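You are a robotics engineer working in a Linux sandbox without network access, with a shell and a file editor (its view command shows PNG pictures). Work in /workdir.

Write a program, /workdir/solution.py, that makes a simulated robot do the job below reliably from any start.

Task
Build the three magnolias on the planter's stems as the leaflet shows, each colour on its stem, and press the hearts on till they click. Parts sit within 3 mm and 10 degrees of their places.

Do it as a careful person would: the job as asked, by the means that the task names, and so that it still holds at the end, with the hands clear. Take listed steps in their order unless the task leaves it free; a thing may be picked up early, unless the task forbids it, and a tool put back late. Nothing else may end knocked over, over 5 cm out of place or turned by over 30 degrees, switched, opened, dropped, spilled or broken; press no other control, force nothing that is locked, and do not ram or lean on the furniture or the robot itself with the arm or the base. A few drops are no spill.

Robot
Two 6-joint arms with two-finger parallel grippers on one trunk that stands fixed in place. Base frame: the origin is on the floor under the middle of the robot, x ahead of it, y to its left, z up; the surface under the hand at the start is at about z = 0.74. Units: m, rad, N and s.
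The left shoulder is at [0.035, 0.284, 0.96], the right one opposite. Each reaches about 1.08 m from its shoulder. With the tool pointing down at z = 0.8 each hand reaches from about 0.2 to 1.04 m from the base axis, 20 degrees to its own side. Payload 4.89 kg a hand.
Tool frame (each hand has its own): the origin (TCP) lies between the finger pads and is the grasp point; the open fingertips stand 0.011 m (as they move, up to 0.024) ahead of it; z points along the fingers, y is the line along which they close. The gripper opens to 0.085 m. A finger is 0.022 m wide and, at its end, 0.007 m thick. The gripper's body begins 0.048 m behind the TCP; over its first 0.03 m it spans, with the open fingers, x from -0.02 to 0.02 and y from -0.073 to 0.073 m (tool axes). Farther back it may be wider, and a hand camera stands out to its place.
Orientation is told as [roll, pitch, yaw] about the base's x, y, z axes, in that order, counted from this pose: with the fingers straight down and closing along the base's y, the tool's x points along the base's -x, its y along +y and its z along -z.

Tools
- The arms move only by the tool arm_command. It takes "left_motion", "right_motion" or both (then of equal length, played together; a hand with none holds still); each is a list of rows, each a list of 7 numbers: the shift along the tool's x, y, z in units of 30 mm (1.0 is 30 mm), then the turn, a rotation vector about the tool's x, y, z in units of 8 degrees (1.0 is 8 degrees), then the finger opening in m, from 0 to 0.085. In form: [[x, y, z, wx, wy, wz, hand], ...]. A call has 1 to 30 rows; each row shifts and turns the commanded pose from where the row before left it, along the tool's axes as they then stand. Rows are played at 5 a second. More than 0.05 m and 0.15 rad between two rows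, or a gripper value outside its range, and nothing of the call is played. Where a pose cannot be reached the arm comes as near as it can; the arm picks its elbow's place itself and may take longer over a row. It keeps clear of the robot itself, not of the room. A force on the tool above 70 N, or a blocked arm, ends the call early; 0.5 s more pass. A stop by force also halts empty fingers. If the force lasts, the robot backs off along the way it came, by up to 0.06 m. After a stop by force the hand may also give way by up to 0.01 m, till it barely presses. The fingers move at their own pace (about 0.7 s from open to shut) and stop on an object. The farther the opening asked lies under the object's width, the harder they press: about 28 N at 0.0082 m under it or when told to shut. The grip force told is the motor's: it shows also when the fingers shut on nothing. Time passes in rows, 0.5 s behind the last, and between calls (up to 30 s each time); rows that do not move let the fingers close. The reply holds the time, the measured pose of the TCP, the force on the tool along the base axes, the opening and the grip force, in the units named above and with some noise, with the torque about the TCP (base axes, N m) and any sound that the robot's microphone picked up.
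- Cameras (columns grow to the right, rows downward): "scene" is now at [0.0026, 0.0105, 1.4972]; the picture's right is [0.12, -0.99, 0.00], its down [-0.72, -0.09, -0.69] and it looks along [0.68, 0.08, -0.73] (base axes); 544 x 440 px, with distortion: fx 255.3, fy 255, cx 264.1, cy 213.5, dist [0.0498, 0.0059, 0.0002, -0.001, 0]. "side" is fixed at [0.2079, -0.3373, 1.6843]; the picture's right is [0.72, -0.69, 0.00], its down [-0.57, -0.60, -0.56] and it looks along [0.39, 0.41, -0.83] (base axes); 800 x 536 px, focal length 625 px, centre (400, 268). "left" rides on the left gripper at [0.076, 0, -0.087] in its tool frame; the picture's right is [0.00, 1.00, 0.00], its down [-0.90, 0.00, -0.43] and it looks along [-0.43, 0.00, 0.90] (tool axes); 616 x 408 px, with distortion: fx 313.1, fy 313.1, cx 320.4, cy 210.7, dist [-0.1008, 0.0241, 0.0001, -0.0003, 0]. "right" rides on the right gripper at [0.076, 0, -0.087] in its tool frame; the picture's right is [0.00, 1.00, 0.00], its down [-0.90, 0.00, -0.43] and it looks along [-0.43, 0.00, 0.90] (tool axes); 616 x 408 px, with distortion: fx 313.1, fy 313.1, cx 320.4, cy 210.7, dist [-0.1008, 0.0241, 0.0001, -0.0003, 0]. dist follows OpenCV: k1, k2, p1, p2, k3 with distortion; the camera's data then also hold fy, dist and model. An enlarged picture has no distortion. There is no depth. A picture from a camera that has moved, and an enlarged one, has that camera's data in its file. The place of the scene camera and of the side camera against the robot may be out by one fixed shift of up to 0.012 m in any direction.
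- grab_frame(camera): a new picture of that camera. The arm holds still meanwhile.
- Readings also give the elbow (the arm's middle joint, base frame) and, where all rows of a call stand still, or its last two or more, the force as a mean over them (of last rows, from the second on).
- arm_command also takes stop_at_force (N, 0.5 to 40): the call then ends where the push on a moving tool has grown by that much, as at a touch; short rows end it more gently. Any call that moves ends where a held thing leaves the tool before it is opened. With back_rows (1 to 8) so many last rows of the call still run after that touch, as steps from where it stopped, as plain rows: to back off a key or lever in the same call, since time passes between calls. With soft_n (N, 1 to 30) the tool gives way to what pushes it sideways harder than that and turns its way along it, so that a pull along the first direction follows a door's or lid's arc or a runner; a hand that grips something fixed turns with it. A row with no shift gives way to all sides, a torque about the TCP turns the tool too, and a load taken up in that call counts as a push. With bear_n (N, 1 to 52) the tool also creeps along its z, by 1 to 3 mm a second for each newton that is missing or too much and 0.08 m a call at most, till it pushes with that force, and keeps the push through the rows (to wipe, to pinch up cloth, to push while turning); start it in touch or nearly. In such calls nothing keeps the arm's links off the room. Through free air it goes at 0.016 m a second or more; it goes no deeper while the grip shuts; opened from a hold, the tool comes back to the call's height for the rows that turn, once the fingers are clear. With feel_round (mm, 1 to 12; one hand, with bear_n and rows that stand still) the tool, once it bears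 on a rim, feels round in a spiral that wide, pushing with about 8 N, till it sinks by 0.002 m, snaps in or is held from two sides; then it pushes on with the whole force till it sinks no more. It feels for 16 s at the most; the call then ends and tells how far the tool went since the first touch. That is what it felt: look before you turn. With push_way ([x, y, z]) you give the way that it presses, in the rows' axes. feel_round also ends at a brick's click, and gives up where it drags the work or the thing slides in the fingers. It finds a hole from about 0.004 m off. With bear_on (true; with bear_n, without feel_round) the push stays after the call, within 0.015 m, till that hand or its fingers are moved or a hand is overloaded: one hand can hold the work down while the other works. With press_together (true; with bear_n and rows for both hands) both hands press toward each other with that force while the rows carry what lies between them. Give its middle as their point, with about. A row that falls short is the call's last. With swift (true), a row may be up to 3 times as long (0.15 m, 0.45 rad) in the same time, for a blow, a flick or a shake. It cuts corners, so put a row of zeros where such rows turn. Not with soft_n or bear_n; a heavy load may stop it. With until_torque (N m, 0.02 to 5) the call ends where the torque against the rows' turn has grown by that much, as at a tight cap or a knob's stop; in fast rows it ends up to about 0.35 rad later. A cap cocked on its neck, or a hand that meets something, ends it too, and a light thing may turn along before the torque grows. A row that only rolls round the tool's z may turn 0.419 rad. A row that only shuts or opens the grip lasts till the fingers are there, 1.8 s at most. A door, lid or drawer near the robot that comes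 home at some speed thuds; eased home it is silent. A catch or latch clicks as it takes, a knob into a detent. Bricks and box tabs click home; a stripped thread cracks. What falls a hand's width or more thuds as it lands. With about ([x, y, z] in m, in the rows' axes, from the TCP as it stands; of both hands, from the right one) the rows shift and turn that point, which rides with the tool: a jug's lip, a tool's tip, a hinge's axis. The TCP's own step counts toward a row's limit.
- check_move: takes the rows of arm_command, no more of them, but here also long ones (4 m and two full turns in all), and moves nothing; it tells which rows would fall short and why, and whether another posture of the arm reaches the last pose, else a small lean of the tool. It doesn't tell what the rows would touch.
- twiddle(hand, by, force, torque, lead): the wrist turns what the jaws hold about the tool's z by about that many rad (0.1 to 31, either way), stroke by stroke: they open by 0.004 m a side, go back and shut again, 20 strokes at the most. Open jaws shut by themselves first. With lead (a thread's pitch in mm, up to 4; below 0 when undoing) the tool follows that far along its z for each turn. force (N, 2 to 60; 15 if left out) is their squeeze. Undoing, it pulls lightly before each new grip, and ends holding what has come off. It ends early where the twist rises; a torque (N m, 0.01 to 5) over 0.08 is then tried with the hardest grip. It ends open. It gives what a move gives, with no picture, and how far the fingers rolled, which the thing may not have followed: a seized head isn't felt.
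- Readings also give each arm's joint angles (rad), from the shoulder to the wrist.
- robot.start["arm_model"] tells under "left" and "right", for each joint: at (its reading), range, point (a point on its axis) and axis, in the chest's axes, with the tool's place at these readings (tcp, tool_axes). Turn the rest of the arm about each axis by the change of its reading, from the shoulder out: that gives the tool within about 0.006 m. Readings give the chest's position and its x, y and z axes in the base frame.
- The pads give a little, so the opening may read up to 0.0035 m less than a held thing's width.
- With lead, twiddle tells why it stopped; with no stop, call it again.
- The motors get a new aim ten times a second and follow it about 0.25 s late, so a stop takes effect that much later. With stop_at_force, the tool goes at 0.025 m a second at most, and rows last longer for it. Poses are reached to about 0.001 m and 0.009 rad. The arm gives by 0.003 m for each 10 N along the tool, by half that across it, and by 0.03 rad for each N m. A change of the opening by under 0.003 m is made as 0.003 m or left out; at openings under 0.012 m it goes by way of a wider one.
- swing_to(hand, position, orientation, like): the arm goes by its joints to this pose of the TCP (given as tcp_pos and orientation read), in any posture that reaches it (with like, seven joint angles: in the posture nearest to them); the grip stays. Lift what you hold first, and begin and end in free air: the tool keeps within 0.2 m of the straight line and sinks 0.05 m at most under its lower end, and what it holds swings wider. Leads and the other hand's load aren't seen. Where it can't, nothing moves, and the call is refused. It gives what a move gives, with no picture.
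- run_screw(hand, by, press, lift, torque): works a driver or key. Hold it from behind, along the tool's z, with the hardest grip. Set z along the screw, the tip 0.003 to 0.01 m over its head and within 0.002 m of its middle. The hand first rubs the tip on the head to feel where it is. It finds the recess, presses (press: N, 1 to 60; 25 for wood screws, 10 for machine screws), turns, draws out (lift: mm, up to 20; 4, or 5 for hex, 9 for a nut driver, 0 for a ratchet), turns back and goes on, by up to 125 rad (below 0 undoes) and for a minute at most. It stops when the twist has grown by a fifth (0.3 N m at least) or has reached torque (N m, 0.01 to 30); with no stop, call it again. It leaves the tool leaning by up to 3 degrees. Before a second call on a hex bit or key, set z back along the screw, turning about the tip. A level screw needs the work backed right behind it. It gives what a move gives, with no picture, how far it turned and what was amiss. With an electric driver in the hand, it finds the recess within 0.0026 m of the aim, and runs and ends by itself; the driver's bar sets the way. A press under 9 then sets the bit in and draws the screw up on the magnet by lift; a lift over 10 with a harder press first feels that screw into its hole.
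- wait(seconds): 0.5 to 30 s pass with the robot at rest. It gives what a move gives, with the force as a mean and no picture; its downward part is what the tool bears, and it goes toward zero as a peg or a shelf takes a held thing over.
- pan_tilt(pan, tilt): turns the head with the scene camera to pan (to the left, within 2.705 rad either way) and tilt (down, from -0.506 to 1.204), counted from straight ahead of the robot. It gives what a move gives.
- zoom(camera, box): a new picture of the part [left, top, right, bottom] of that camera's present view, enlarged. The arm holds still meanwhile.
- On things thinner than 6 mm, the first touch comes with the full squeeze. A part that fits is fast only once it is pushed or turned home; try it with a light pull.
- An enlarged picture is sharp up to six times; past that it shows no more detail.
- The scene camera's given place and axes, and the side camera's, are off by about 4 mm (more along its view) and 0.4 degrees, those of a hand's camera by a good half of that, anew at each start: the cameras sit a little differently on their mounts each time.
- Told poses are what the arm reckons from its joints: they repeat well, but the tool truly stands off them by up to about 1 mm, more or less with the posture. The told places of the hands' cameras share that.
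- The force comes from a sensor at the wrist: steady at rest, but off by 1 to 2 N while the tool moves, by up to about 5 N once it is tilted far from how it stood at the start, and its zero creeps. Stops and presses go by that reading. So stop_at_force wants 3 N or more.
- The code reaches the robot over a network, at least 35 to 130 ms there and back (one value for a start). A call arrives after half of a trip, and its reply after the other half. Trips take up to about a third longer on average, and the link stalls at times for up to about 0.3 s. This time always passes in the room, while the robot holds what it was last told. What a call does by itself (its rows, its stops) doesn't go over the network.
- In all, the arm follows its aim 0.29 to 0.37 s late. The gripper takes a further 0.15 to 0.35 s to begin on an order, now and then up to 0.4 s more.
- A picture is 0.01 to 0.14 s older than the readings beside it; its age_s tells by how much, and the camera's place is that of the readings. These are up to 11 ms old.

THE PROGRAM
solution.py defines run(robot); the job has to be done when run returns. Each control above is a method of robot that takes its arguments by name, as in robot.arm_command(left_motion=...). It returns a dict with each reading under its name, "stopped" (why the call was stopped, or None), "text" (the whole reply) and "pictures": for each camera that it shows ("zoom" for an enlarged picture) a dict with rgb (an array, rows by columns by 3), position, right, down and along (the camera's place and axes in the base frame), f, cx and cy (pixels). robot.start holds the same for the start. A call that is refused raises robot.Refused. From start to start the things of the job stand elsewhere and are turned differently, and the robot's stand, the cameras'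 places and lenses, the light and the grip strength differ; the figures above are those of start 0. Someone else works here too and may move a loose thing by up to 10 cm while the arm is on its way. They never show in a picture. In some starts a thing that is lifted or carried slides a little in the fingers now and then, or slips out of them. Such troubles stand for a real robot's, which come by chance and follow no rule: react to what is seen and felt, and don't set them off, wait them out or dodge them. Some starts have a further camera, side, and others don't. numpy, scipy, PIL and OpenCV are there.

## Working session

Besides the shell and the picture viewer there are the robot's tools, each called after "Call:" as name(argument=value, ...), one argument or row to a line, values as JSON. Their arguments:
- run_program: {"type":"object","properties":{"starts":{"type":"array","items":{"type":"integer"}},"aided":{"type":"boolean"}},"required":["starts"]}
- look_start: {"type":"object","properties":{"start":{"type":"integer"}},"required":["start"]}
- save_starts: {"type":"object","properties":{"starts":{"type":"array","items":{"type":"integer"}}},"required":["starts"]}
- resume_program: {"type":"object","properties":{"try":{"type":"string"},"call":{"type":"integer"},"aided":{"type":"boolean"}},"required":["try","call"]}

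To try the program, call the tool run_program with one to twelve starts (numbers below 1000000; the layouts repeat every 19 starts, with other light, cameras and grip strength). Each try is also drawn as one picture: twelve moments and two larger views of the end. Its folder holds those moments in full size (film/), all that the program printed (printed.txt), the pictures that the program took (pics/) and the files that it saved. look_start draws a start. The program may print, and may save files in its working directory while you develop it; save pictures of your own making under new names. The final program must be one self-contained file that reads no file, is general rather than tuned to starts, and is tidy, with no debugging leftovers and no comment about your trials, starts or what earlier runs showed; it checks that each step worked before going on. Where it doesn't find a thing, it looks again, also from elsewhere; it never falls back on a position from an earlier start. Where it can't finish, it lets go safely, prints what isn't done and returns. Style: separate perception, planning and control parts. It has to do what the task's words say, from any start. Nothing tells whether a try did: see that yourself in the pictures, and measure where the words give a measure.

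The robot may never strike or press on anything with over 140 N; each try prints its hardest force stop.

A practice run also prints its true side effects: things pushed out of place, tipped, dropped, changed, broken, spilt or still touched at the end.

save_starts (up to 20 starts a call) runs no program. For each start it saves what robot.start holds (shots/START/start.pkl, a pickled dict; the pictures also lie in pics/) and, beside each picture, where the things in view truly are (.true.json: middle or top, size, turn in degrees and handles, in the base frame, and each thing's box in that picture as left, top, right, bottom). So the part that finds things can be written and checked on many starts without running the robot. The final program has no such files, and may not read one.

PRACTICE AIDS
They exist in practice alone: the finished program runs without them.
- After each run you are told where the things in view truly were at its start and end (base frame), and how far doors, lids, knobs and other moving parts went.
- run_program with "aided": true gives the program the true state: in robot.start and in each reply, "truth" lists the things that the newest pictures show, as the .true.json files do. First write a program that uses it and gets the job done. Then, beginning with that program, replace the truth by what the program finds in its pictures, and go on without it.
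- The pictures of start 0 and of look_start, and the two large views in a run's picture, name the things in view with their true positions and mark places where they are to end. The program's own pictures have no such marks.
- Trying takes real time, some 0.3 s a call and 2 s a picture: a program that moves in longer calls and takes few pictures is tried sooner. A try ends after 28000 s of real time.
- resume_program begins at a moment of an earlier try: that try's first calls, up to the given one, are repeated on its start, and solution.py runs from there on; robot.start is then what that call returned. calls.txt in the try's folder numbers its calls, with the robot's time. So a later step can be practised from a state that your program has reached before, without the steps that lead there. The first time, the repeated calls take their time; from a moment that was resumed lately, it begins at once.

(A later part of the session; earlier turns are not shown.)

```bash
cd /workdir && cat src/g_ctl* src/f_plan*
```

```text
# ======================================================================================
# Control
# ======================================================================================

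TOUCH = 4.0             # N: a touch that ends a careful move
PRESS = 18.0            # N: the push that clicks a heart home


class Mishap(Exception):
    """A step did not go as planned."""


class Arm:
    """Moves one arm, works its fingers and takes pictures with its camera."""

    def __init__(self, robot, name):
        self.robot, self.name, self.reply = robot, name, robot.start
        self.reach = Reach(robot.start["arm_model"][name], np.array(robot.start["chest position"]))
        self.aim = np.zeros(6)
        self.aim = self.pose
        self.opening = WIDE_OPEN
        self.camera_error = np.zeros(3)
        self.lens = robot.start["pictures"][name]
        view, tool = View(self.lens), tool_axes(self.aim)
        self.mount = (view.position - self.aim[:3]) @ tool, view.axes @ tool

    @property
    def pose(self):
        axes = Rotation.from_euler("xyz", self.reply[self.name + "_orientation"]).as_matrix() @ FINGERS_DOWN
        return pose_of(np.array(self.reply[self.name + "_tcp_pos"]), axes, self.aim[5])

    @property
    def gap(self):
        return self.reply[self.name + "_finger_gap"]

    @property
    def holds_something(self):
        return self.opening == 0 and self.gap > 0.009

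    @property
    def heard_click(self):
        return any(line.startswith("heard") and ("snap" in line or "click" in line)
                   for line in self.reply["text"].splitlines())

    def play(self, poses, **options):
        """Goes through poses, one for each row. False if the robot stopped on the way."""
        for first in range(0, len(poses), 30):
            path = np.array([self.aim, *poses[first:first + 30]])
            axes = tool_axes(path)
            shifts = np.einsum("nij,ni->nj", axes[:-1], np.diff(path[:, :3], axis=0))
            turns = Rotation.from_matrix(axes[:-1].transpose(0, 2, 1) @ axes[1:]).as_rotvec()
            rows = np.c_[shifts / 0.03, turns / (8 * DEG), np.full(len(shifts), self.opening)]
            self.reply = self.robot.arm_command(**{self.name + "_motion": rows.tolist()}, **options)
            self.aim = path[-1]
            if self.reply["stopped"]:
                passed = between(path, 0.2 * MM, 0.2 * DEG)
                self.aim = passed[np.argmin(np.linalg.norm((passed - self.pose) * (1, 1, 1, 0.1, 0.1, 0.1), axis=1))]
                return False
        return True

    def off_aim(self):
        """How far the tool stands from its aim, a turn counted at the length of the tool."""
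        return np.linalg.norm((self.pose - self.aim) * (1, 1, 1, 0.15, 0.15, 0.15))

    def travel(self, waypoints, opening=None):
        """Moves through free air, with a short rest at each corner."""
        self.opening = self.opening if opening is None else opening
        for attempt in range(3):
            corners = [self.aim, *waypoints[-1 if attempt else 0:]]
            poses = [pose for a, b in zip(corners[:-1], corners[1:]) for pose in (*between([a, b], 0.045, 7.5 * DEG), b)]
            if not self.play(poses):
                self.aim = self.pose
                raise Mishap(f"the {self.name} arm was stopped: {self.reply['stopped']}")
            arrived = self.off_aim() < 2.5 * MM
            self.aim = self.aim + (self.pose - self.aim) * (0.15 if arrived else 1)
            if arrived:
                return
        raise Mishap(f"the {self.name} arm did not get where it was sent")

    def rise(self, height):
        """Lifts the tool straight up."""
        self.play(between([self.aim, shifted(self.aim, UP * height)], 0.015, 1))

    def lower(self, height, slow_from, force=TOUCH):
        """Lowers the TCP to a height, slowly from another on. True if it touched something."""
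        levels = [max(height, min(slow_from, self.aim[2])), height]
        corner, end = (np.r_[self.aim[:2], level, self.aim[3:]] for level in levels)
        return not self.play([*between([self.aim, corner], 5 * MM, 1), *between([corner, end], 1.2 * MM, 1)],
                             stop_at_force=force)

    def set_fingers(self, opening):
        self.opening = opening
        self.play([self.aim, self.aim])

    def trim(self, in_tool, target):
        """Brings a point of the tool right over a target.

        The joints move in steps, the wrist's being the finest at the tool, so the wrist does it.
        """
        for _ in range(3):
            pose = self.pose
            error = (target - pose[:3] - tool_axes(pose) @ in_tool) * (1, 1, 0)
            if np.linalg.norm(error) < 0.35 * MM:
                return
            axes = tool_axes(self.aim)
            wrist = np.array([0, 0, -self.reach.tool_length])
            lever = axes @ (in_tool - wrist)
            turned = Rotation.from_rotvec(np.cross(UP, error) / lever[2]).as_matrix() @ axes
            self.play([pose_of(self.aim[:3] + (axes - turned) @ wrist, turned, self.aim[5])])

    def feel_for_hole(self, force):
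        """Bears down and feels round till what the fingers hold sinks onto a pin."""
        self.play([self.aim, self.aim], bear_n=force, feel_round=4, push_way=(-UP @ tool_axes(self.aim)).tolist())
        self.aim = self.pose

    def shot(self):
        """A whole picture from the hand."""
        picture = self.robot.grab_frame(camera=self.name)["pictures"][self.name]
        view = View(picture, tool_axes(self.pose) @ self.camera_error)
        return Picture(view, finger_hulls(self.pose, np.clip(self.gap, 0, WIDE_OPEN)))

    def close_up(self, point, times=6.0):
        """An enlarged view of a point."""
        pose, tool = self.pose, tool_axes(self.pose)
        right, down, along = self.mount[1] @ tool.T
        whole = View({**self.lens, "position": pose[:3] + tool @ self.mount[0],
                      "right": right, "down": down, "along": along}, tool @ self.camera_error)
        half = whole.size / times / 2
        middle = np.clip(whole.project(point), half, whole.size - half)
        reply = self.robot.zoom(camera=self.name, box=[*(middle - half).tolist(), *(middle + half).tolist()])
        return View(reply["pictures"]["zoom"], tool @ self.camera_error)


def grasp(arm, part, grip):
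    """From over a part, takes it and lifts it. Returns how it sits in the hand."""
    pose = grip.pose_for(part.foot, part.axes, arm.reach)
    if arm.lower(pose[2], pose[2] + 2.5 * MM) and arm.pose[2] > pose[2] + 2 * MM:
        raise Mishap(f"the fingers met something over the {part.kind.name}")
    arm.set_fingers(0)
    if not 0.012 < arm.gap < (0.018 if part.upright else 0.027):
        arm.set_fingers(grip.opening)
        raise Mishap(f"the fingers did not get hold of the {part.kind.name}")
    held = Grip.of(part, arm.pose, grip.opening)
    middle = held.foot + held.axes[:, 2] * part.kind.height / 2
    arm.rise(PICK_LIFT)
    return replace(held, foot=held.foot - middle * (0, 1, 0))


def set_down(arm, grip, height):
    """From over a place on the table, lowers the held part's foot to its height there and lets go."""
    if lower_part(arm, grip, height - 3 * MM, height + 5 * MM, TOUCH - 1) > height + 8 * MM:
        raise Mishap(f"something is in the way of the {grip.kind.name}")
    let_go(arm, grip, PICK_LIFT)


def let_go(arm, grip, lift):
    arm.rise(0.4 * MM)
    arm.set_fingers(grip.opening)
    arm.rise(lift)


def foot_height(pose, grip):
    return (pose[:3] + tool_axes(pose) @ grip.foot)[2]


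def lower_part(arm, grip, height, slow_from, force):
    """Lowers the held part's foot to a height. Returns the height that it got to."""
    above = arm.aim[2] - foot_height(arm.aim, grip)
    arm.lower(height + above, slow_from + above, force)
    if not arm.holds_something:
        raise Mishap(f"the {grip.kind.name} has left the fingers")
    return foot_height(arm.pose, grip)


def thread(arm, grip, stem):
    """From just over a pin, gets the held ring onto it."""
    for force in (TOUCH, 2 * TOUCH):
        if lower_part(arm, grip, stem.top - 6 * MM, stem.top + 5 * MM, force) < stem.top - 3 * MM:
            return
    arm.feel_for_hole(2 * TOUCH)
    if foot_height(arm.pose, grip) > stem.top - 2 * MM:
        raise Mishap(f"the {grip.kind.name} did not find its pin")


def slide_home(arm, grip, stem):
    """Slides the held ring down its pin till it rests on its seat."""
    seat = stem.collar + grip.kind.seat
    for force in TOUCH * np.array([1, 1.5, 2, 2.5, 2.5]):
        over_seat = lower_part(arm, grip, seat - 5 * MM, seat + 3 * MM, force) - seat
        if over_seat < 3 * MM:
            break
    if abs(over_seat) > 3 * MM:
        raise Mishap(f"the {grip.kind.name} did not come to rest on its seat")


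def press_home(arm, grip, stem):
    """From just over a pin, presses the held heart onto it till it clicks."""
    seat = stem.collar + HEART.seat
    for force in (PRESS, 1.5 * PRESS):
        height = lower_part(arm, grip, seat - force * 0.3 * MM - MM, stem.top + 5 * MM, force)
        if height > stem.top - 2 * MM and not arm.heard_click:
            arm.rise(2 * MM)
            arm.feel_for_hole(PRESS)
        if arm.heard_click:
            return
    raise Mishap("the heart did not click")


def seat_and_let_go(arm, grip, stem):
    (press_home if grip.kind is HEART else slide_home)(arm, grip, stem)
    let_go(arm, grip, PIN_LENGTH - grip.kind.seat + STEM_LIFT + 0.01)


def reseat(arm, grip, stem, foot, turn):
    """From over a stem, takes the part on it again, turns it and seats it. True if that worked."""
    height = foot[2] + arm.aim[2] - foot_height(arm.aim, grip)
    arm.lower(height + 15 * MM, height + 15 * MM)
    arm.trim(grip.foot, foot)
    arm.lower(height, height + 3 * MM)
    arm.set_fingers(0)
    try:
        if grip.kind is not HEART:
            arm.rise(3 * MM)
            axes = turn_about_z(turn) @ tool_axes(arm.aim)
            end = pose_of(arm.aim[:3] + (tool_axes(arm.aim) - axes) @ grip.foot, axes, arm.aim[5])
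            arm.play(between([arm.aim, end], 1, 2 * DEG))
        seat_and_let_go(arm, grip, stem)
    except Mishap:
        let_go(arm, grip, PIN_LENGTH + STEM_LIFT)
        return False
    return True


class Obstacles:
    """The room's things as upright cylinders, flat-sided blocks and a map of unknown clutter."""

    def __init__(self, scene, without=None, built=None):
        """Leaves out one loose part or stem, the one that the hand is to work on."""
        columns = [(*part.middle[:2], max(part.kind.radius, part.kind.height / 2), TABLE, TABLE + part.kind.height)
                   for part in scene.parts if part is not without]
        for stem in STEMS:
            if stem is not without:
                columns.append((*scene.seat(LEAF, stem)[:2], 6 * MM, TABLE, stem.top))
        for kind, stem in scene.built if built is None else built:
            if stem is not without:
                x, y, z = scene.seat(kind, stem)
                columns.append((x, y, kind.radius, z, z + kind.height))
        self.columns = np.array(columns)
        solids = [scene.planter.point(box_corners(PLANTER_SIZE))]
        if scene.leaflet:
            solids.append(scene.leaflet.point(leaflet_corners()))
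        self.blocks = [np.unique(ConvexHull(corners).equations.round(5), axis=0) for corners in solids]
        self.clutter = scene.clutter

    def distance(self, points):
        """From each point to the nearest thing other than the table."""
        x, y, radius, low, high = self.columns.T
        aside = np.hypot(points[..., 0, None] - x, points[..., 1, None] - y) - radius
        above = np.maximum(points[..., 2, None] - high, low - points[..., 2, None])
        nearest = np.hypot(np.maximum(aside, 0), np.maximum(above, 0)).min(-1)
        for faces in self.blocks:
            nearest = np.minimum(nearest, (points @ faces[:, :3].T + faces[:, 3]).max(-1))
        index = (points.reshape(-1, 3) - (*CELLS[0, 0], TABLE)).T / CELL
        clutter = ndimage.map_coordinates(self.clutter, index, order=1, cval=1.0).reshape(nearest.shape)
        return np.minimum(nearest, clutter)

    def clearance(self, reach, poses, opening, load=None, reserve=0.0):
        """The free room round the arm at each pose, up to a limit; below zero where it is out of reach."""
        axes = tool_axes(poses)
        spare, (wrist, knuckle, forearm_end, elbow) = reach.solve(poses, axes)
        centres, radii = hand_spheres(opening)
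        off_table = centres[:, 2] < -0.04
        if load is not None:
            centres, radii = np.r_[centres, load[0]], np.r_[radii, load[1]]
            off_table = np.r_[off_table, np.zeros(len(load[1]), bool)]
        forearm = [forearm_end + share * (elbow - forearm_end) for share in (0, 0.2, 0.4)]
        points = np.concatenate([centres @ axes.transpose(0, 2, 1) + poses[:, None, :3],
                                 np.stack([wrist, knuckle, *forearm], 1)], 1)
        radii, off_table = np.r_[radii, [0.065] * 5], np.r_[off_table, [True] * 5]
        room = np.full(len(poses), -1.0)
        near = points[spare > reserve]
        if len(near):
            table = np.where(off_table, near[..., 2] - TABLE + 6 * MM, 1.0)
            room[spare > reserve] = (np.minimum(self.distance(near), table) - radii).min(1)
        return np.minimum(room, AMPLE_ROOM)


@dataclass(frozen=True, eq=False)
class Grip:
    """How a part sits in the hand: its foot and axes in the tool's frame."""
    kind: Kind
    foot: np.ndarray
    axes: np.ndarray
    opening: float
    cost: float = 0.0

    @classmethod
    def of(cls, part, pose, opening, cost=0.0):
        tool = tool_axes(pose)
        return cls(part.kind, (part.foot - pose[:3]) @ tool, tool.T @ part.axes, opening, cost)

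    def pose_for(self, foot, axes, reach):
        """The tool's pose that puts the part's foot there, with those axes."""
        tool = axes @ self.axes.T
        tcp = foot - tool @ self.foot
        return pose_of(tcp, tool, reach.bearing(tcp - reach.tool_length * tool[:, 2]))

    def spheres(self):
        """Spheres, in the tool's frame, that cover the part."""
        kind = self.kind
        rim = turn_about_z(np.arange(12 if kind.petals else 0) * 30 * DEG)[:, :, 0] * (kind.radius - 11 * MM)
        centres = np.r_[[UP * 0.01], rim + UP * (kind.height - 8 * MM)]
        return centres @ self.axes.T + self.foot, np.full(len(centres), 13 * MM)


def upright_grip(part, yaw, pitch):
    """From above, on a ring's hub or on a standing heart, with the lower corner of a finger's end
    kept off the petals."""
    kind, tilt = part.kind, abs(pitch)
    corner = FINGER_WIDTH / 2 - 4 * MM * min(tilt / (15 * DEG), 1)
    point = part.foot + UP * (kind.finger_height + corner * np.tan(tilt) - 2 * MM * np.sin(tilt))
    in_tool = (-np.sign(pitch) * (FINGER_WIDTH / 2 - corner / np.cos(tilt)), 0, FINGERTIP)
    return Grip.of(part, pose_at(point, yaw, pitch, in_tool), kind.opening, (tilt / (12 * DEG)) ** 2 + 3 * (tilt > 0))


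def lying_grip(part, twist, pitch):
    """On a lying heart, with the fingers' ends just off the table; untwisted, they close across it."""
    off_centre = 5.5 * MM * np.sin(abs(pitch))
    depth = HEART.radius - 1.1 * MM - (FINGER_WIDTH / 2 - off_centre) * np.sin(abs(pitch))
    in_tool = (-np.sign(pitch) * off_centre, 0, FINGERTIP - depth / np.cos(pitch))
    opening = HEART.opening + 6 * MM * min(2 * abs(np.sin(twist)), 1)
    cost = abs(np.sin(twist)) + 2 * abs(np.sin(2 * twist)) + abs(pitch) / (30 * DEG)
    return Grip.of(part, pose_at(part.middle, part.turn + twist, pitch, in_tool), opening, cost)


def tipping_grip(part, yaw, pitch):
    """Aslant on a heart that stands on its head, so that it can be laid on its side."""
    depth = (HEART.height / 2 - 1.1 * MM - FINGER_WIDTH / 2 * np.sin(abs(pitch))) / np.cos(pitch)
    return Grip.of(part, pose_at(part.middle, yaw, pitch, (0, 0, FINGERTIP - depth)), HEART.opening)


def resting_frames(part, grip, place, upright):
    """Feet and axes that a part in this grip can be given at a place, standing or lying, turned every way."""
    axis, fingers = part.axes[:, 2], part.axes @ grip.axes[2]
    wanted = UP if upright else unit((-fingers if part.upside_down else axis) * (1, 1, 0))
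    axes = turn_about_z(np.arange(12) * 30 * DEG) @ swing(axis, wanted) @ part.axes
    return list(zip(resting(part.kind, np.tile(place, (12, 1)), axes), axes))


@dataclass(frozen=True, eq=False)
class Move:
    """One arm takes a part and brings it to a stem, or to another place on the table."""
    arm: str
    grip: Grip
    foot: np.ndarray
    axes: np.ndarray
    stem: Stem = None


class Planner:
    """Chooses the arm, the grip, the places and the ways."""

    PITCHES = np.array([0, -6, -10, -14, -18, -22, -26]) * DEG

    def __init__(self, scene, reaches):
        self.scene, self.reaches = scene, reaches

    def costs(self, arm, obstacles, options, lift):
        """What each option (grip, foot, axes) costs for coming straight down there from lift above."""
        if not options:
            return np.zeros(0)
        reach = self.reaches[arm]
        poses = np.array([grip.pose_for(foot, axes, reach) for grip, foot, axes in options])
        opening = max(grip.opening for grip, _, _ in options)
        room = np.min([obstacles.clearance(reach, poses + np.r_[UP * rise, 0, 0, 0], opening, reserve=6 * MM)
                       for rise in np.linspace(0, lift, 3)], axis=0)
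        twist = abs(poses[:, 5] - reach.bearing(poses[:, :3]))
        return np.where(room > LEAST_ROOM, 12 * (1 - room / AMPLE_ROOM) ** 2 + (twist / (100 * DEG)) ** 2, np.inf)

    def pick_costs(self, arm, part, grips, built=None):
        obstacles = Obstacles(self.scene, part, built)
        options = [(grip, part.foot, part.axes) for grip in grips]
        return self.costs(arm, obstacles, options, PICK_LIFT) + [grip.cost for grip in grips]

    def grips(self, arm, part, stand_up=False):
        """The ways to take a part; with stand_up, those that let a lying heart be stood on its foot."""
        if stand_up:
            return [lying_grip(part, twist * DEG, pitch * DEG) for twist, pitches in ((0, (45, 52, 60)), (180, (-45, -38)))
                    for pitch in pitches if part.lying]
        if part.lying:
            return [lying_grip(part, twist * DEG, pitch * DEG)
                    for twist in range(0, 360, 10) for pitch in (0, -7, 7, -15, 15, -25, 25, -40)]
        yaws = self.reaches[arm].bearing(part.foot) + np.arange(-135, 136, 15) * DEG
        if part.upside_down:
            return [tipping_grip(part, yaw, pitch * DEG) for yaw in yaws for pitch in (-45, -38, 45, 52)]
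        return [upright_grip(part, yaw, pitch) for yaw in yaws for pitch in self.PITCHES]

    def to_stem(self, part, stem, built=None):
        """The cheapest move that takes an upright part straight to its stem, with its cost."""
        seat, best = self.scene.seat(part.kind, stem), (np.inf, None)
        lift = stem.top - seat[2] + STEM_LIFT
        obstacles = Obstacles(self.scene, stem, built)
        for arm, reach in self.reaches.items():
            placed = Part(part.kind, part.colour, seat, turn_about_z(self.scene.turn_on(part.kind, stem)))
            grips = [upright_grip(placed, reach.bearing(seat) + twist * DEG, pitch)
                     for twist in range(-90, 91, 10) for pitch in self.PITCHES]
            put_costs = self.costs(arm, obstacles, [(grip, seat, placed.axes) for grip in grips], lift)
            turns = part.kind.petals or 12
            choices = [(replace(grips[i], axes=grips[i].axes @ turn_about_z(2 * np.pi * k / turns)),
                        placed.axes @ turn_about_z(2 * np.pi * k / turns), put_costs[i])
                       for i in np.argsort(put_costs + [grip.cost for grip in grips])[:40]
                       if np.isfinite(put_costs[i]) for k in range(turns)]
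            if choices:
                totals = self.pick_costs(arm, part, [grip for grip, _, _ in choices], built) + [c for _, _, c in choices]
                grip, axes, _ = choices[np.argmin(totals)]
                if totals.min() < best[0]:
                    best = totals.min(), Move(arm, grip, seat, axes, stem)
        return best

    def free_places(self, part, count=10):
        """Places on the table with room for a part, well within reach and away from the flowers."""
        scene, cells = self.scene, cells_at(TABLE)
        room = ndimage.distance_transform_edt(scene.usable) * CELL - 0.015
        room = np.minimum(room, Obstacles(scene, part, ALL_BUILT).distance(cells + UP * 0.005)) - part.kind.radius
        from_stems = np.min([np.linalg.norm(cells - scene.seat(LEAF, stem) * (1, 1, 0) - UP * TABLE, axis=2)
                             for stem in STEMS], axis=0)
        far = np.max([np.linalg.norm(CELLS - reach.shoulder[:2], axis=2) for reach in self.reaches.values()], axis=0)
        cost = (np.maximum(0.07 - room, 0) / 0.02) ** 2 + (np.maximum(0.2 - from_stems, 0) / 0.04) ** 2
        cost += (np.maximum(far - 0.78, 0) / 0.06) ** 2 + np.linalg.norm(CELLS - part.foot[:2], axis=2) / 0.3
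        cost[(room < 8 * MM) | (CELLS[..., 0] < 0.4)] = np.inf
        places = []
        while len(places) < count and np.isfinite(cost.min()):
            places.append(cells[np.unravel_index(np.argmin(cost), cost.shape)])
            cost[np.linalg.norm(cells - places[-1], axis=2) < 0.05] = np.inf
        return places

    def to_table(self, part, stand_up):
        """Moves that set a part down elsewhere, the better places first, each with its cost."""
        obstacles, held = Obstacles(self.scene, part), {}
        for arm in self.reaches:
            grips = self.grips(arm, part, stand_up)
            costs = self.pick_costs(arm, part, grips)
            held[arm] = {grips[i]: costs[i] for i in np.argsort(costs)[:6] if np.isfinite(costs[i])}
        for place in self.free_places(part) if any(held.values()) else ():
            moves = []
            for arm, choices in held.items():
                options = [(grip, *frame) for grip in choices
                           for frame in resting_frames(part, grip, place, part.upright or stand_up)]
                costs = self.costs(arm, obstacles, options, PICK_LIFT) + [choices[grip] for grip, _, _ in options]
                moves += [(cost, Move(arm, *option)) for cost, option in zip(costs, options) if np.isfinite(cost)]
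            yield sorted(moves, key=lambda move: move[0])

    def stand_up_cost(self, part):
        return min(self.pick_costs(arm, part, self.grips(arm, part, True)).min() for arm in self.reaches)

    def by_table(self, part, stem, stand_up, built=None):
        """The cheapest move to a place on the table from which the part can go on, with its cost."""
        best, tried = (np.inf, None), 0
        for rank, moves in enumerate(self.to_table(part, stand_up)):
            stays_lying = not (part.upright or stand_up)
            for cost, move in moves[:24 if stays_lying else 1]:
                moved = Part(part.kind, part.colour, move.foot, move.axes)
                ahead = Planner(replace(self.scene, parts=[p for p in self.scene.parts if p is not part]), self.reaches)
                cost += rank + (ahead.stand_up_cost(moved) if stays_lying else ahead.to_stem(moved, stem, built)[0])
                if cost < best[0]:
                    best = cost, move
            tried += np.isfinite(best[0])
            if tried == 3:
                break
        return best

    def next_move(self, part, stem):
        """The next move on a part's way to its stem, or None if no arm can make one."""
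        cost, move = self.to_stem(part, stem) if part.upright else self.by_table(part, stem, True)
        handiest = min(self.pick_costs(arm, part, self.grips(arm, part)).min() for arm in self.reaches)
        if move is None or self.pick_costs(move.arm, part, [move.grip])[0] > handiest + DETOUR_COST:
            detour_cost, detour = self.by_table(part, stem, False)
            if detour_cost + DETOUR_COST < cost or move is None:
                return detour
        return move

    def is_hemmed_in(self, part):
        """Whether the finished flowers will make a part harder to take than it is now."""
        now, later = (min(self.pick_costs(arm, part, self.grips(arm, part), built).min() for arm in self.reaches)
                      for built in (None, ALL_BUILT))
        return later > now + 2

    def move_aside(self, part):
        """A move to open table; a lying heart is stood up on the way if that can be done with ease."""
        ways = [self.by_table(part, STEMS[1], False, ALL_BUILT)]
        if part.lying:
            cost, move = self.by_table(part, STEMS[1], True, ALL_BUILT)
            ways.append((cost - DETOUR_COST, move))
        return min(ways, key=lambda way: way[0])[1]

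    def put_away(self, arm, part, grip):
        """Where to set down a part that is in the hand already, or None."""
        obstacles = Obstacles(self.scene, part)
        for place in self.free_places(part, 30):
            options = [(grip, *frame) for frame in resting_frames(part, grip, place, part.upright)]
            costs = self.costs(arm, obstacles, options, PICK_LIFT)
            if np.isfinite(costs.min()):
                return Move(arm, *options[np.argmin(costs)])
        return None

    def look_poses(self, arm, point, distance, like, shifts=(0.0,), without=None):
        """Poses that show a point between the open fingers, turned as nearly as may be like a pose.

        There is one for each shift to the side. None if the arm cannot see the point.
        """
        reach, obstacles = self.reaches[arm], Obstacles(self.scene, without)
        lean = like[3:5] @ heading(like[5] + np.pi / 2)[:2]
        pitch = lean if -30 * DEG < lean < 0 else 0.0
        options = grid(np.arange(-180, 181, 15) * DEG, np.array([0, -6, 6, -12, -18, -25]) * DEG, [1.0, 1.3, 0.75])
        poses = np.array([[pose_at(point, like[5] + turn, pitch + tip, (0, shift, distance * scale))
                           for shift in shifts] for turn, tip, scale in options]).reshape(-1, 6)
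        cameras = poses[:, :3] + tool_axes(poses) @ CAMERA
        shares = np.linspace(0.1, 0.9, 12)[:, None]
        sight = obstacles.distance(point + shares * (cameras - point)[:, None]).min(1)
        steep = unit(cameras - point)[:, 2] > np.cos(58 * DEG)
        fine = (obstacles.clearance(reach, poses, WIDE_OPEN) > 4 * LEAST_ROOM) & steep
        cost = abs(options[:, 0]) + 4 * abs(options[:, 1]) + 2 * abs(options[:, 2] - 1)
        cost += 4 * np.maximum(1 - sight.reshape(len(options), -1).min(1) / 0.012, 0)
        cost[~fine.reshape(len(options), -1).all(1)] = np.inf
        return poses.reshape(len(options), -1, 6)[np.argmin(cost)] if np.isfinite(cost.min()) else None

    def within_reach(self, arm, pose):
        """The pose, drawn in toward the shoulder as far as the arm needs."""
        reach = self.reaches[arm]
        inward = unit(np.r_[reach.shoulder[:2] - pose[:2], 0, 0, 0, 0])
        poses = pose + np.arange(0, 0.4, 0.01)[:, None] * inward
        return poses[np.argmax(reach.solve(poses, tool_axes(poses))[0] > 4 * MM)]

    def route(self, arm, start, goal, opening, load=None, without=None):
        """Waypoints of a free way between two poses, or None."""
        reach, obstacles = self.reaches[arm], Obstacles(self.scene, without)

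        def raised(pose, height, back=0.0):
            inward = unit(np.r_[reach.shoulder[:2] - pose[:2], 0])
            return self.within_reach(arm, shifted(pose, UP * max(height - pose[2], 0) + back * inward))

        def is_free(waypoints, room, growth):
            """Near its ends, a way needs no more room than the ends themselves have."""
            poses = between(waypoints, 0.012, 5 * DEG)
            needed = [at_end - 2 * MM + growth * np.linalg.norm(poses[:, :2] - end[:2], axis=1)
                      for end, at_end in zip((start, goal), ends)]
            return np.all(obstacles.clearance(reach, poses, opening, load) >= np.minimum(np.minimum(*needed), room))

        ends = np.maximum(obstacles.clearance(reach, np.array([start, goal]), opening, load), -0.02)
        ways = [[start, goal]]
        for height in np.arange(min(start[2], goal[2]) + 0.04, 1.16, 0.04):
            for back in (0.0, 0.08, 0.2):
                up, down = raised(start, height, back), raised(goal, height, back)
                ways += [[start, up, goal], [start, down, goal], [start, up, down, goal]]
                if back:
                    ways.append([start, raised(start, height), up, down, raised(goal, height), goal])
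        ways.sort(key=lambda way: sum(np.linalg.norm(b[:3] - a[:3]) + 0.03 for a, b in zip(way[:-1], way[1:])))
        return next((way for room, growth in ((TRAVEL_ROOM, 0.2), (3 * LEAST_ROOM, 0.05))
                     for way in ways if is_free(way, room, growth)), None)
```

```bash
cd /workdir && cat src/d_see* src/d_survey*
```

```text
# ======================================================================================
# Perception: colours and shapes
# ======================================================================================

def sample(image, pixels):
    """The image's values at (column, row) places, interpolated; zero outside."""
    places = np.clip(pixels, -9, 9999).astype(np.float32).reshape(-1, pixels.shape[-2], 2)
    return cv2.remap(image, places, None, cv2.INTER_LINEAR).reshape(pixels.shape[:-1] + image.shape[2:])


def soften(mask, sigma=0.7):
    return cv2.GaussianBlur(mask.astype(np.float32), (0, 0), sigma)


def log_colours(rgb, sigma):
    """Red and blue against green, and green itself, all as logarithms."""
    logs = np.log(cv2.GaussianBlur(rgb.astype(np.float32), (0, 0), sigma) + 4)
    return logs[..., 0] - logs[..., 1], logs[..., 2] - logs[..., 1], logs[..., 1]


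def table_colour(red, blue, light, usable):
    """The table is the bluest of the large, nearly grey surfaces in a picture."""
    edges = np.linspace(-0.35, 0.35, 71)
    counts = ndimage.gaussian_filter(np.histogram2d(red[usable], blue[usable], (edges, edges))[0], 1.2)
    peaks = np.argwhere((counts == ndimage.maximum_filter(counts, 5)) & (counts >= 0.2 * counts.max()))
    tint = edges[peaks[np.argmax(peaks[:, 1] - peaks[:, 0])]] + 0.005
    table = usable & (np.hypot(red - tint[0], blue - tint[1]) < 0.03)
    return [np.median(channel[table]) if table.any() else 0.0 for channel in (red, blue, light)]


class Picture:
    """A view whose pixels are sorted by their tint against the table's, whatever the light."""

    def __init__(self, view, fingers):
        self.view = view
        self.clear = np.ones(view.rgb.shape[:2], np.float32)
        for finger in fingers:
            self.hide(finger)
        red, blue, light = log_colours(view.rgb, 0.8)
        burnt = view.rgb.max(axis=2) > 244
        usable = (self.clear > 0) & (light > np.log(40)) & ~burnt
        red, blue, light = (c - t for c, t in zip((red, blue, light), table_colour(red, blue, light, usable)))
        strength, hue = np.hypot(red, blue), np.degrees(np.arctan2(blue, red))

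        def tinted(least, first, last):
            return (strength > least) & (first < hue) & (hue < last)

        pale = (tinted(0.06, -100, -20) & (light > -0.7)) | ((light > 0.33) & (burnt | (red - blue > 0.045)))
        self.masks = {"table": (strength < 0.05) & (light > -1.5) & ~pale,
                      "green": tinted(0.22, -145, -110), "grass": tinted(0.3, -110, -93),
                      "yellow": tinted(0.38, -88, -66), "pink": tinted(0.25, -2, 38),
                      "white": pale & (strength < 0.36),
                      "cup": tinted(0.3, -88, -50), "dome": tinted(0.2, -140, -88)}
        self.masks["heart"] = self.masks["cup"] | self.masks["dome"]
        self.soft = {name: soften(mask) for name, mask in self.masks.items()}

    def hide(self, corners):
        """Marks what a convex thing with these corners covers."""
        ahead = (corners - self.view.position) @ self.view.axes[2] > 0.02
        if ahead.sum() > 2:
            hull = cv2.convexHull(self.view.project(corners[ahead]).astype(np.int32))
            cv2.fillConvexPoly(self.clear, hull, 0)

    def read(self, colour, points):
        """How much each point shows this colour, and whether it is in plain sight."""
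        pixels = self.view.project(points)
        return sample(self.soft[colour], pixels), sample(self.clear, pixels)

    def contrast(self, colour, inner, outer):
        """For pairs of points: how much more the inner ones show the colour, and which count."""
        (inside, seen), (outside, also_seen) = self.read(colour, inner), self.read(colour, outer)
        return inside - outside, seen * also_seen


def weighted(values, weights, least=1e-6):
    """Weighted mean along the last axis; it fades where the weights add up to less than least."""
    return np.sum(values * weights, -1) / np.maximum(np.sum(weights, -1), least)


def best_of(score, guesses):
    scores = np.concatenate([score(guesses[i:i + 500]) for i in range(0, len(guesses), 500)])
    return guesses[np.argmax(scores)], float(scores.max())


def grid(*ranges):
    return np.stack(np.meshgrid(*ranges, indexing="ij"), -1).reshape(-1, len(ranges))


def climb(score, start, steps, rounds=5):
    """Closes in on the best score by ever finer grids. The score takes many guesses at once."""
    pattern = grid(*[np.arange(-2, 3) if len(steps) < 4 else np.arange(-1, 2)] * len(steps))
    pattern = pattern[np.argsort(np.sum(pattern ** 2, 1), kind="stable")]
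    best, value = np.asarray(start, float), 0.0
    for k in range(rounds):
        best, value = best_of(score, best + pattern * np.asarray(steps) * (0.5 if len(steps) < 4 else 0.75) ** k)
    return best, value


def stood(points, sites, height=TABLE):
    """The points of a shape, set up at each of many sites (x, y, turn)."""
    origins = np.c_[sites[:, :2], np.full(len(sites), height)]
    return points @ turn_about_z(sites[:, 2]).transpose(0, 2, 1) + origins[:, None]


def petal_outline(kind, count=14):
    """Points on a ring's outer edge, with their level normals."""
    half_width, skew, bluntness, rise, curl = kind.petal
    t = np.linspace(0.12, 0.999, 400)
    edge = np.c_[6 * MM + (kind.radius - 6 * MM) * t, half_width * np.sin(np.pi * t ** skew) ** bluntness,
                 2 * MM + rise * t ** curl]
    overlapped = np.flatnonzero(np.arctan2(edge[:, 1], edge[:, 0]) > 0.88 * np.pi / kind.petals)
    edge = edge[overlapped.max(initial=0):]
    tangent = np.gradient(edge, axis=0)
    length = np.cumsum(np.linalg.norm(tangent[:, :2], axis=1))
    chosen = np.searchsorted(length, (np.arange(count) + 0.5) / count * length[-1])
    half = np.stack([edge, unit(np.cross(UP, tangent))])[:, chosen]
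    petal = np.concatenate([half, half * (1, -1, 1)], axis=1)
    return np.concatenate([petal @ turn_about_z(2 * np.pi * k / kind.petals).T for k in range(kind.petals)], axis=1)


def turned_solid(profile, count=32):
    """Points and normals of a solid of revolution; a profile row is height, radius, normal's slope."""
    rows = grid(np.arange(len(profile)), np.arange(count))
    height, radius, slope = np.array(profile, float)[rows[:, 0]].T
    outward = turn_about_z(2 * np.pi * (rows[:, 1] + rows[:, 0] % 2 / 2) / count)[:, :, 0]
    return (outward * radius[:, None] * MM + np.outer(height * MM, UP),
            outward * np.cos(slope * DEG)[:, None] + np.outer(np.sin(slope * DEG), UP))


OUTLINES = {kind: petal_outline(kind) for kind in (LEAF, LARGE, SMALL)}
HEART_SHAPE = turned_solid([(0, 4, -88), (0, 8.1, -80), (0, 8.1, -55), (0, 8.1, -30), (1, 8.2, -5), (4, 8.5, -5),
                            (7, 8.7, -5), (10, 9, -5), (12, 8.7, 0), (15, 8.3, 14), (17.7, 7.2, 28),
                            (19.9, 5.6, 43), (21.6, 3.6, 60), (22.4, 1.6, 77)], 24)
PIN_TIP = turned_solid([(-1.2, 2.55, 0), (0, 1.3, 90)], 90)[0]


def fit_ring(picture, kind, colour, near):
    """The ring of this kind and colour that best fits the picture near a place."""
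    edge, normal = OUTLINES[kind]
    inner, outer = (np.concatenate([edge + side * d * normal for d in (1.8 * MM, 4 * MM)]) for side in (-1, 1))

    def score(sites):
        contrast, seen = picture.contrast(colour, stood(inner, sites), stood(outer, sites))
        return weighted(contrast, seen, 0.7 * len(inner))

    shifts = np.arange(-10, 11, 5) * MM
    start, _ = best_of(score, grid(near[0] + shifts, near[1] + shifts, np.arange(0, 360 / kind.petals, 10) * DEG))
    (x, y, turn), match = climb(score, start, (2 * MM, 2 * MM, 3 * DEG), 4)
    return Part(kind, colour, np.array([x, y, TABLE]), turn_about_z(turn), match)


def resting(kind, places, axes):
    """The feet of parts with these axes that rest on the table, their middles over the places."""
    upward = abs(axes[:, 2, 2])
    heights = TABLE + upward * kind.height / 2 + (1 - upward) * kind.radius
    return np.c_[places[:, :2], heights] - axes[:, :, 2] * kind.height / 2


def heart_frames(sites, tilt):
    """Feet and axes of hearts that rest at the sites, their tops tilted by this much from upright."""
    axes = turn_about_z(sites[:, 2]) @ Rotation.from_rotvec([0, tilt, 0]).as_matrix()
    return resting(HEART, sites, axes), axes


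def fit_heart(picture, near):
    """The heart, lying or standing on either end, that best fits the picture near a place."""
    shape, normal = HEART_SHAPE
    view = picture.view
    across = 0.6 * MM + 1.1 / view.scale_at(near)
    is_cup, is_dome = shape[:, 2] < CUP_HEIGHT - MM, shape[:, 2] > CUP_HEIGHT + MM

    def score(sites, tilt):
        feet, axes = heart_frames(sites, tilt)
        points, normals = shape @ axes.transpose(0, 2, 1) + feet[:, None], normal @ axes.transpose(0, 2, 1)
        facing = np.sum(normals * unit(view.position - points), -1)
        contrast, seen = picture.contrast("heart", points - across * normals, points + across * normals)
        outline = weighted(contrast * seen, np.exp(-(facing / 0.17) ** 2))
        colours = picture.read("cup", points)[0] * is_cup + picture.read("dome", points)[0] * is_dome
        return (outline + weighted(colours, np.maximum(facing - 0.05, 0) * (is_cup | is_dome))) / 2

    fits = []
    for tilt, turns in ((90 * DEG, np.arange(0, 360, 20) * DEG), (0.0, [0.0]), (180 * DEG, [0.0])):
        scorer = partial(score, tilt=tilt)
        shifts = np.arange(-2, 3, 2) * MM
        start, _ = best_of(scorer, grid(near[0] + shifts, near[1] + shifts, turns))
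        site, match = climb(scorer, start, (MM, MM, 7 * DEG * np.sin(tilt)), 4)
        feet, axes = heart_frames(site[None], tilt)
        fits.append(Part(HEART, "heart", feet[0], axes[0], match))
    return max(fits, key=lambda part: part.match)


def shows_heart(picture, foot):
    """Whether the dome of a heart that stands there is to be seen."""
    points, normals = HEART_SHAPE
    facing = (normals @ unit(picture.view.position - foot) > 0.4) & (points[:, 2] > CUP_HEIGHT)
    return picture.read("dome", foot + points[facing][None])[0].mean() > 0.6


def blobs(picture, colour, join):
    """The patches of a colour, each as its place on the table and the area that it covers."""
    view = picture.view
    mask = (picture.masks[colour] & (picture.clear > 0)).astype(np.uint8)
    mask = cv2.morphologyEx(mask, cv2.MORPH_OPEN, np.ones((3, 3), np.uint8))
    count, labels = cv2.connectedComponents(cv2.dilate(mask, np.ones((join, join), np.uint8)))
    for label, box in enumerate(ndimage.find_objects(labels), 1):
        rows, columns = np.nonzero((labels[box] == label) & (mask[box] > 0))
        pixel = columns.mean() + box[1].start, rows.mean() + box[0].start
        if view.ray(pixel)[2] < -0.6:
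            place = view.on_level(pixel, TABLE + 0.01)
            yield place, len(rows) / view.scale_at(place) ** 2


def find_parts(picture, kinds=STEPS):
    """The loose parts of these kinds in a picture."""
    found = []
    view = picture.view
    join = int(0.014 * view.focal[0] / (view.position[2] - TABLE)) | 1
    for colour in ("green", "pink", "white", "yellow"):
        sorts = [kind for kind in ((LEAF,) if colour == "green" else (LARGE, SMALL)) if kind in kinds]
        for place, area in blobs(picture, colour, join if colour == "green" else 1) if sorts else ():
            fits = [fit_ring(picture, kind, colour, place) for kind in sorts if 0.4 < area / kind.radius ** 2 < 5]
            found += sorted((fit for fit in fits if fit.match > 0.55), key=lambda fit: -fit.match)[:1]
    if HEART in kinds:
        for place, area in blobs(picture, "heart", 1):
            if 1.2e-4 < area < 7e-4 and all(spacing(place, ring.foot) > ring.kind.radius / 2 for ring in found):
                found += [fit for fit in [fit_heart(picture, place)] if fit.match > 0.72]
    return found


class Edges:
    """A view's edges, of whatever colours, at one fineness."""

    def __init__(self, view, near, across):
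        self.view, self.across = view, across
        self.image = np.dstack(log_colours(view.rgb, max(1.2, 0.6 * across * view.scale_at(near))))

    def strength(self, points, normals):
        """How strong the edges are that run through the points, on average."""
        inner, outer = (self.view.project(points + side * self.across * normals) for side in (-1, 1))
        step = sample(self.image, inner) - sample(self.image, outer)
        edges = np.log1p(np.hypot(step[..., 0], step[..., 1]) / 0.05) + 0.4 * np.log1p(abs(step[..., 2]) / 0.08)
        return np.mean(edges * (self.view.inside(inner) & self.view.inside(outer)), -1)


def locate(view, points, normals, guess, within):
    """Slides a shape's edges level round a guess till they lie on edges in the picture.

    Returns the place and how strong those edges are.
    """
    def scorer(across):
        edges = Edges(view, guess, across)
        return lambda shifts: edges.strength(points + guess + np.pad(shifts, ((0, 0), (0, 1)))[:, None], normals)

    shifts = np.arange(-within, within, 0.3 * MM)
    start, _ = best_of(scorer(0.3 * MM), grid(shifts, shifts))
    shift, strength = climb(scorer(0.15 * MM), start, (0.15 * MM, 0.15 * MM), 4)
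    return guess + np.r_[shift, 0], strength


def mounted_turn(view, kind, foot):
    """How a ring is turned on its stem, and by how much its outline stands out from other turns."""
    edge, normal = OUTLINES[kind]
    edges = Edges(view, foot, 0.7 * MM)

    def score(sites):
        return edges.strength(stood(edge, sites, foot[2]), stood(normal, sites * (0, 0, 1), 0))

    shifts = np.array([-1, 0, 1]) * MM
    sites = grid(foot[0] + shifts, foot[1] + shifts, np.arange(0, 360 / kind.petals, 1.5) * DEG)
    (_, _, turn), strength = climb(score, best_of(score, sites)[0], (0.4 * MM, 0.4 * MM, 0.6 * DEG), 3)
    return turn, strength - np.median(score(sites))


def locate_hub(view, guess, within):
    """The middle of the top of a ring's hub."""
    outward = turn_about_z(np.arange(40) * 9 * DEG)[:, :, 0]
    return locate(view, np.r_[outward * HUB_RADIUS, outward * BORE_RADIUS], np.r_[outward, outward], guess, within)


def locate_pin(view, guess, within):
    """The tip of a stem's pin, by its outline."""
    ray = unit(guess - view.position)
    side = unit(np.cross(ray, UP))
    angles = np.linspace(-80, 80, 25) * DEG
    round_tip = np.outer(np.cos(angles), np.cross(side, ray)) + np.outer(np.sin(angles), side)
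    way, depth = grid([-1, 1], np.linspace(1.5, 7, 12) * MM).T
    flanks = np.outer(way, side)
    points = np.r_[PIN_TIP[np.argmax(PIN_TIP @ round_tip.T, 0)], flanks * PIN_RADIUS - np.outer(depth, UP)]
    return locate(view, points, np.r_[round_tip, flanks], guess, within)


def locate_tip(view, guess, stack, within):
    """The tip of a pin that has a stack of hubs, so high, on it.

    The top hub shows where to look; where little of the pin is left bare, it is the better mark.
    """
    if stack == 0:
        return locate_pin(view, guess, within)
    bare = UP * (PIN_LENGTH - stack)
    hub, edges = locate_hub(view, guess - bare, within)
    return locate_pin(view, hub + bare, 1.5 * MM) if bare[2] > HUB_HEIGHT else (hub + bare, edges)


def meeting_point(views, places):
    """Where the sight lines from the views through the places meet, and how far they miss it."""
    rays = [unit(place - view.position) for view, place in zip(views, places)]
    across = [np.eye(3) - np.outer(ray, ray) for ray in rays]
    point = np.linalg.solve(sum(across), sum(a @ place for a, place in zip(across, places)))
    return point, max(np.linalg.norm(a @ (place - point)) for a, place in zip(across, places))


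def camera_error(views, places, tools):
    """How far a hand's camera sits off its told place, in the tool's frame, and the misfit left.

    The places are where one point of known height appears from several turns of the tool.
    """
    rows, values = [], []
    for view, place, axes in zip(views, places, tools):
        ray = unit(place - view.position)
        across = np.eye(3) - np.outer(ray, ray)
        rows.append(np.c_[across[:, :2], -across @ axes])
        values.append(across[:, :2] @ place[:2])
    rows, values = np.concatenate(rows), np.concatenate(values)
    solution = np.linalg.lstsq(rows, values, rcond=None)[0]
    return solution[2:], abs(rows @ solution - values).max()


# ======================================================================================
# Perception: the whole table
# ======================================================================================

CELL = 0.01
CELLS = grid(np.arange(0.2, 1.35, CELL), np.arange(-0.8, 1.1, CELL)).reshape(-1, 190, 2)


def cells_at(height):
    return np.dstack([CELLS, np.full(CELLS.shape[:2], height)])


def box_corners(size):
    return grid([-0.5, 0.5], [-0.5, 0.5], [0.0, 1.0]) * size


def leaflet_corners():
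    """Its frame stands in the middle of the sheet's lower edge, with y pointing to the back."""
    section = [(0, 0), (LEAFLET_HEIGHT * np.tan(LEAFLET_LEAN), LEAFLET_HEIGHT), (LEAFLET_DEPTH, 0)]
    return np.array([(side * LEAFLET_WIDTH / 2, y, z) for side in (-1, 1) for y, z in section])


def contrast_in(pictures, colour, inner, outer, least):
    """How much more the inner points show a colour than the outer ones, over all pictures."""
    contrasts, seen = zip(*(picture.contrast(colour, inner, outer) for picture in pictures))
    return weighted(np.concatenate(contrasts, -1), np.concatenate(seen, -1), least)


def times_seen(pictures, colour, points):
    """In how many pictures each point shows a colour, and in how many it is in sight."""
    shown, seen = np.array([picture.read(colour, points) for picture in pictures]).transpose(1, 0, 2, 3)
    return np.sum((shown > 0.6) & (seen > 0.9), 0), np.sum(seen > 0.9, 0)


def fit_planter(pictures, start):
    """The site near start where the planter's grass fits the pictures best, and how well."""
    long, short = np.linspace(-0.48, 0.48, 25), np.linspace(-0.35, 0.35, 8)
    edge = np.r_[grid(long, [-0.5, 0.5], [1.0]), grid([-0.5, 0.5], short, [1.0])] * GRASS_SIZE
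    normal = np.r_[grid(0 * long, [-1, 1], [0]), grid([-1, 1], 0 * short, [0])]
    inner, outer = (np.concatenate([edge + side * d * normal for d in (2 * MM, 6 * MM)]) for side in (-1, 1))

    def score(sites):
        return contrast_in(pictures, "grass", stood(inner, sites), stood(outer, sites), len(inner) / 2)

    shifts = grid(np.arange(-0.07, 0.071, 0.005), np.arange(-0.015, 0.016, 0.005), [0.0]) @ turn_about_z(start[2]).T
    start, _ = best_of(score, np.concatenate([start + shifts + (0, 0, turn * DEG) for turn in (-6, -3, 0, 3, 6)]))
    site, match = climb(score, start, (3 * MM, 3 * MM, 1.5 * DEG), 5)
    return Site(*site), match


def find_planter(pictures, before=None):
    """The planter, or None. Its ends are told apart by the stems' heights, or by how it stood before."""
    shown, seen = times_seen(pictures, "grass", cells_at(TABLE + GRASS_SIZE[2]))
    grass = ndimage.binary_opening(shown > 0.3 * seen, np.ones((3, 3)))
    labels, count = ndimage.label(ndimage.binary_dilation(grass, iterations=4))
    if count == 0:
        return None
    patch = CELLS[grass & (labels == np.argmax(np.bincount(labels[grass])))]
    length = np.linalg.eigh(np.cov(patch.T))[1][:, 1]
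    site, match = fit_planter(pictures, (*patch.mean(0), np.arctan2(length[1], length[0])))
    if match < 0.25:
        return None
    short, _, medium = STEMS
    heights = np.linspace(short.top + 4 * MM, medium.top - 4 * MM, 8) - TABLE

    def medium_pin_shown(turned):
        total = 0.0
        for picture in pictures:
            pin = turned.point(grid([medium.along], [0.0], heights))
            aside = unit(np.cross(pin - picture.view.position, UP))[:, None] * MM
            shown = [picture.read("green", pin[:, None] + aside * np.arange(a, b)[:, None])[0].max(1)
                     for a, b in ((-4, 5), (-14, -8), (9, 15))]
            total += np.sum(np.maximum(shown[0] - np.maximum(shown[1], shown[2]), 0))
        return total

    ways = site, Site(site.x, site.y, wrap(site.turn + np.pi))
    return max(ways, key=lambda way: np.cos(way.turn - before.turn) if before else medium_pin_shown(way))


def find_leaflet(pictures, planter):
    """The leaflet's stand nearest to the planter, found where its sheet meets the table, or None."""
    lower = grid(np.linspace(-0.48, 0.48, 20) * LEAFLET_WIDTH, [0.0], [0.0])
    up_sheet = np.array([0, np.tan(LEAFLET_LEAN), 1])
    sides = np.array([(side * LEAFLET_WIDTH / 2, 0, 0) + up_sheet * z
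                      for side in (-1, 1) for z in np.linspace(0.01, 0.08, 6)])
    inward = np.r_[np.tile(unit(up_sheet), (len(lower), 1)), -np.sign(sides) * (1, 0, 0)]
    outward = np.r_[np.tile((0, -1, 0), (len(lower), 1)), -inward[len(lower):]]
    edge = np.r_[lower, sides]

    def score(sites, offsets):
        inner, outer = (stood(np.concatenate([edge + d * way for d in offsets]), sites) for way in (inward, outward))
        readings = [(p.read("white", inner), p.read("table", outer)) for p in pictures]
        agree = np.concatenate([paper[0] * table[0] for paper, table in readings], -1)
        seen = np.concatenate([paper[1] * table[1] for paper, table in readings], -1)
        return weighted(agree, seen, inner.shape[1])

    guesses = grid(planter.x + np.arange(0.04, 0.42, 0.015), planter.y + np.arange(-0.2, 0.21, 0.025),
                   np.arange(-115, -64, 5) * DEG)
    start, _ = best_of(partial(score, offsets=[12 * MM]), guesses)
    site, match = climb(partial(score, offsets=np.array([2, 5, 12]) * MM), start, (5 * MM, 10 * MM, 2 * DEG))
    return Site(*site) if match > 0.3 else None


def merged(parts):
    """One part for each place where some were seen: the one that fitted best."""
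    kept = []
    for part in sorted(parts, key=lambda part: (part.kind is HEART, -part.match)):
        if all(spacing(part.middle, other.middle) > 0.6 * max(part.kind.radius, other.kind.radius) + 8 * MM
               for other in kept):
            kept.append(part)
    return kept


@dataclass
class Scene:
    """What is known of the table."""
    planter: Site
    leaflet: Site
    parts: list = field(default_factory=list)       # the loose ones
    built: set = field(default_factory=set)         # (kind, stem) of the others
    usable: np.ndarray = None       # cells where the table is bare but for loose parts
    clutter: np.ndarray = None      # for each cell and height, how far off unknown things are

    @property
    def count(self):
        return len(self.parts) + len(self.built)

    def mask_fixtures(self, picture):
        """The picture without the printed and the mirrored parts, and without the built ones."""
        picture = copy(picture)
        picture.clear = picture.clear.copy()
        picture.hide(self.planter.point(box_corners(PLANTER_SIZE + (4 * MM, 4 * MM, 0))))
        if self.leaflet:
            picture.hide(self.leaflet.point(leaflet_corners()))
        circle = turn_about_z(np.arange(12) * 30 * DEG)[:, :, 0]
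        for kind, stem in self.built:
            foot = self.seat(kind, stem)
            picture.hide(np.r_[foot + circle * kind.radius, foot + circle * kind.radius + UP * kind.height])
        return picture

    def seat(self, kind, stem):
        """Where the foot of a part belongs on a stem."""
        return self.planter.point((stem.along, 0, stem.collar + kind.seat - TABLE))

    def turn_on(self, kind, stem):
        return self.planter.turn + kind.turns[stem.index] * DEG

    def map_table(self, pictures):
        """Finds the bare table, and bounds the height of whatever else stands on it."""
        cells = cells_at(TABLE)
        bare = times_seen(pictures, "table", cells)[0] > 0
        for part in self.parts:
            bare |= np.linalg.norm(CELLS - part.middle[:2], axis=2) < part.kind.radius + 0.02
        labels, _ = ndimage.label(ndimage.binary_opening(bare, np.ones((2, 2))))
        self.usable = labels == 1 + np.argmax(np.bincount(labels.ravel(), minlength=2)[1:])
        top = np.zeros(bare.shape, np.uint8)
        cv2.fillConvexPoly(top, cv2.convexHull(np.argwhere(self.usable)[:, ::-1].astype(np.int32)), 1)
        known = np.all(abs(self.planter.local(cells)[..., :2]) < PLANTER_SIZE[:2] / 2 + 0.05, axis=-1)
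        if self.leaflet:
            x, y = self.leaflet.local(cells)[..., :2].transpose(2, 0, 1)
            known |= (abs(x) < LEAFLET_WIDTH / 2 + 0.02) & (y > -0.02)
        standing = ndimage.binary_opening(ndimage.binary_erosion(top, iterations=2) & ~bare & ~known, np.ones((2, 2)))
        empty = np.ones(bare.shape + (45,), bool)
        empty[0, 0, 0] = False
        for level in range(0, 14 if self.leaflet else 28, 2):
            empty[standing, level:level + 3] = False
            standing &= times_seen(pictures, "table", cells_at(TABLE + (level + 2) * CELL))[0] == 0
        self.clutter = (ndimage.distance_transform_edt(empty) - 1) * CELL
```

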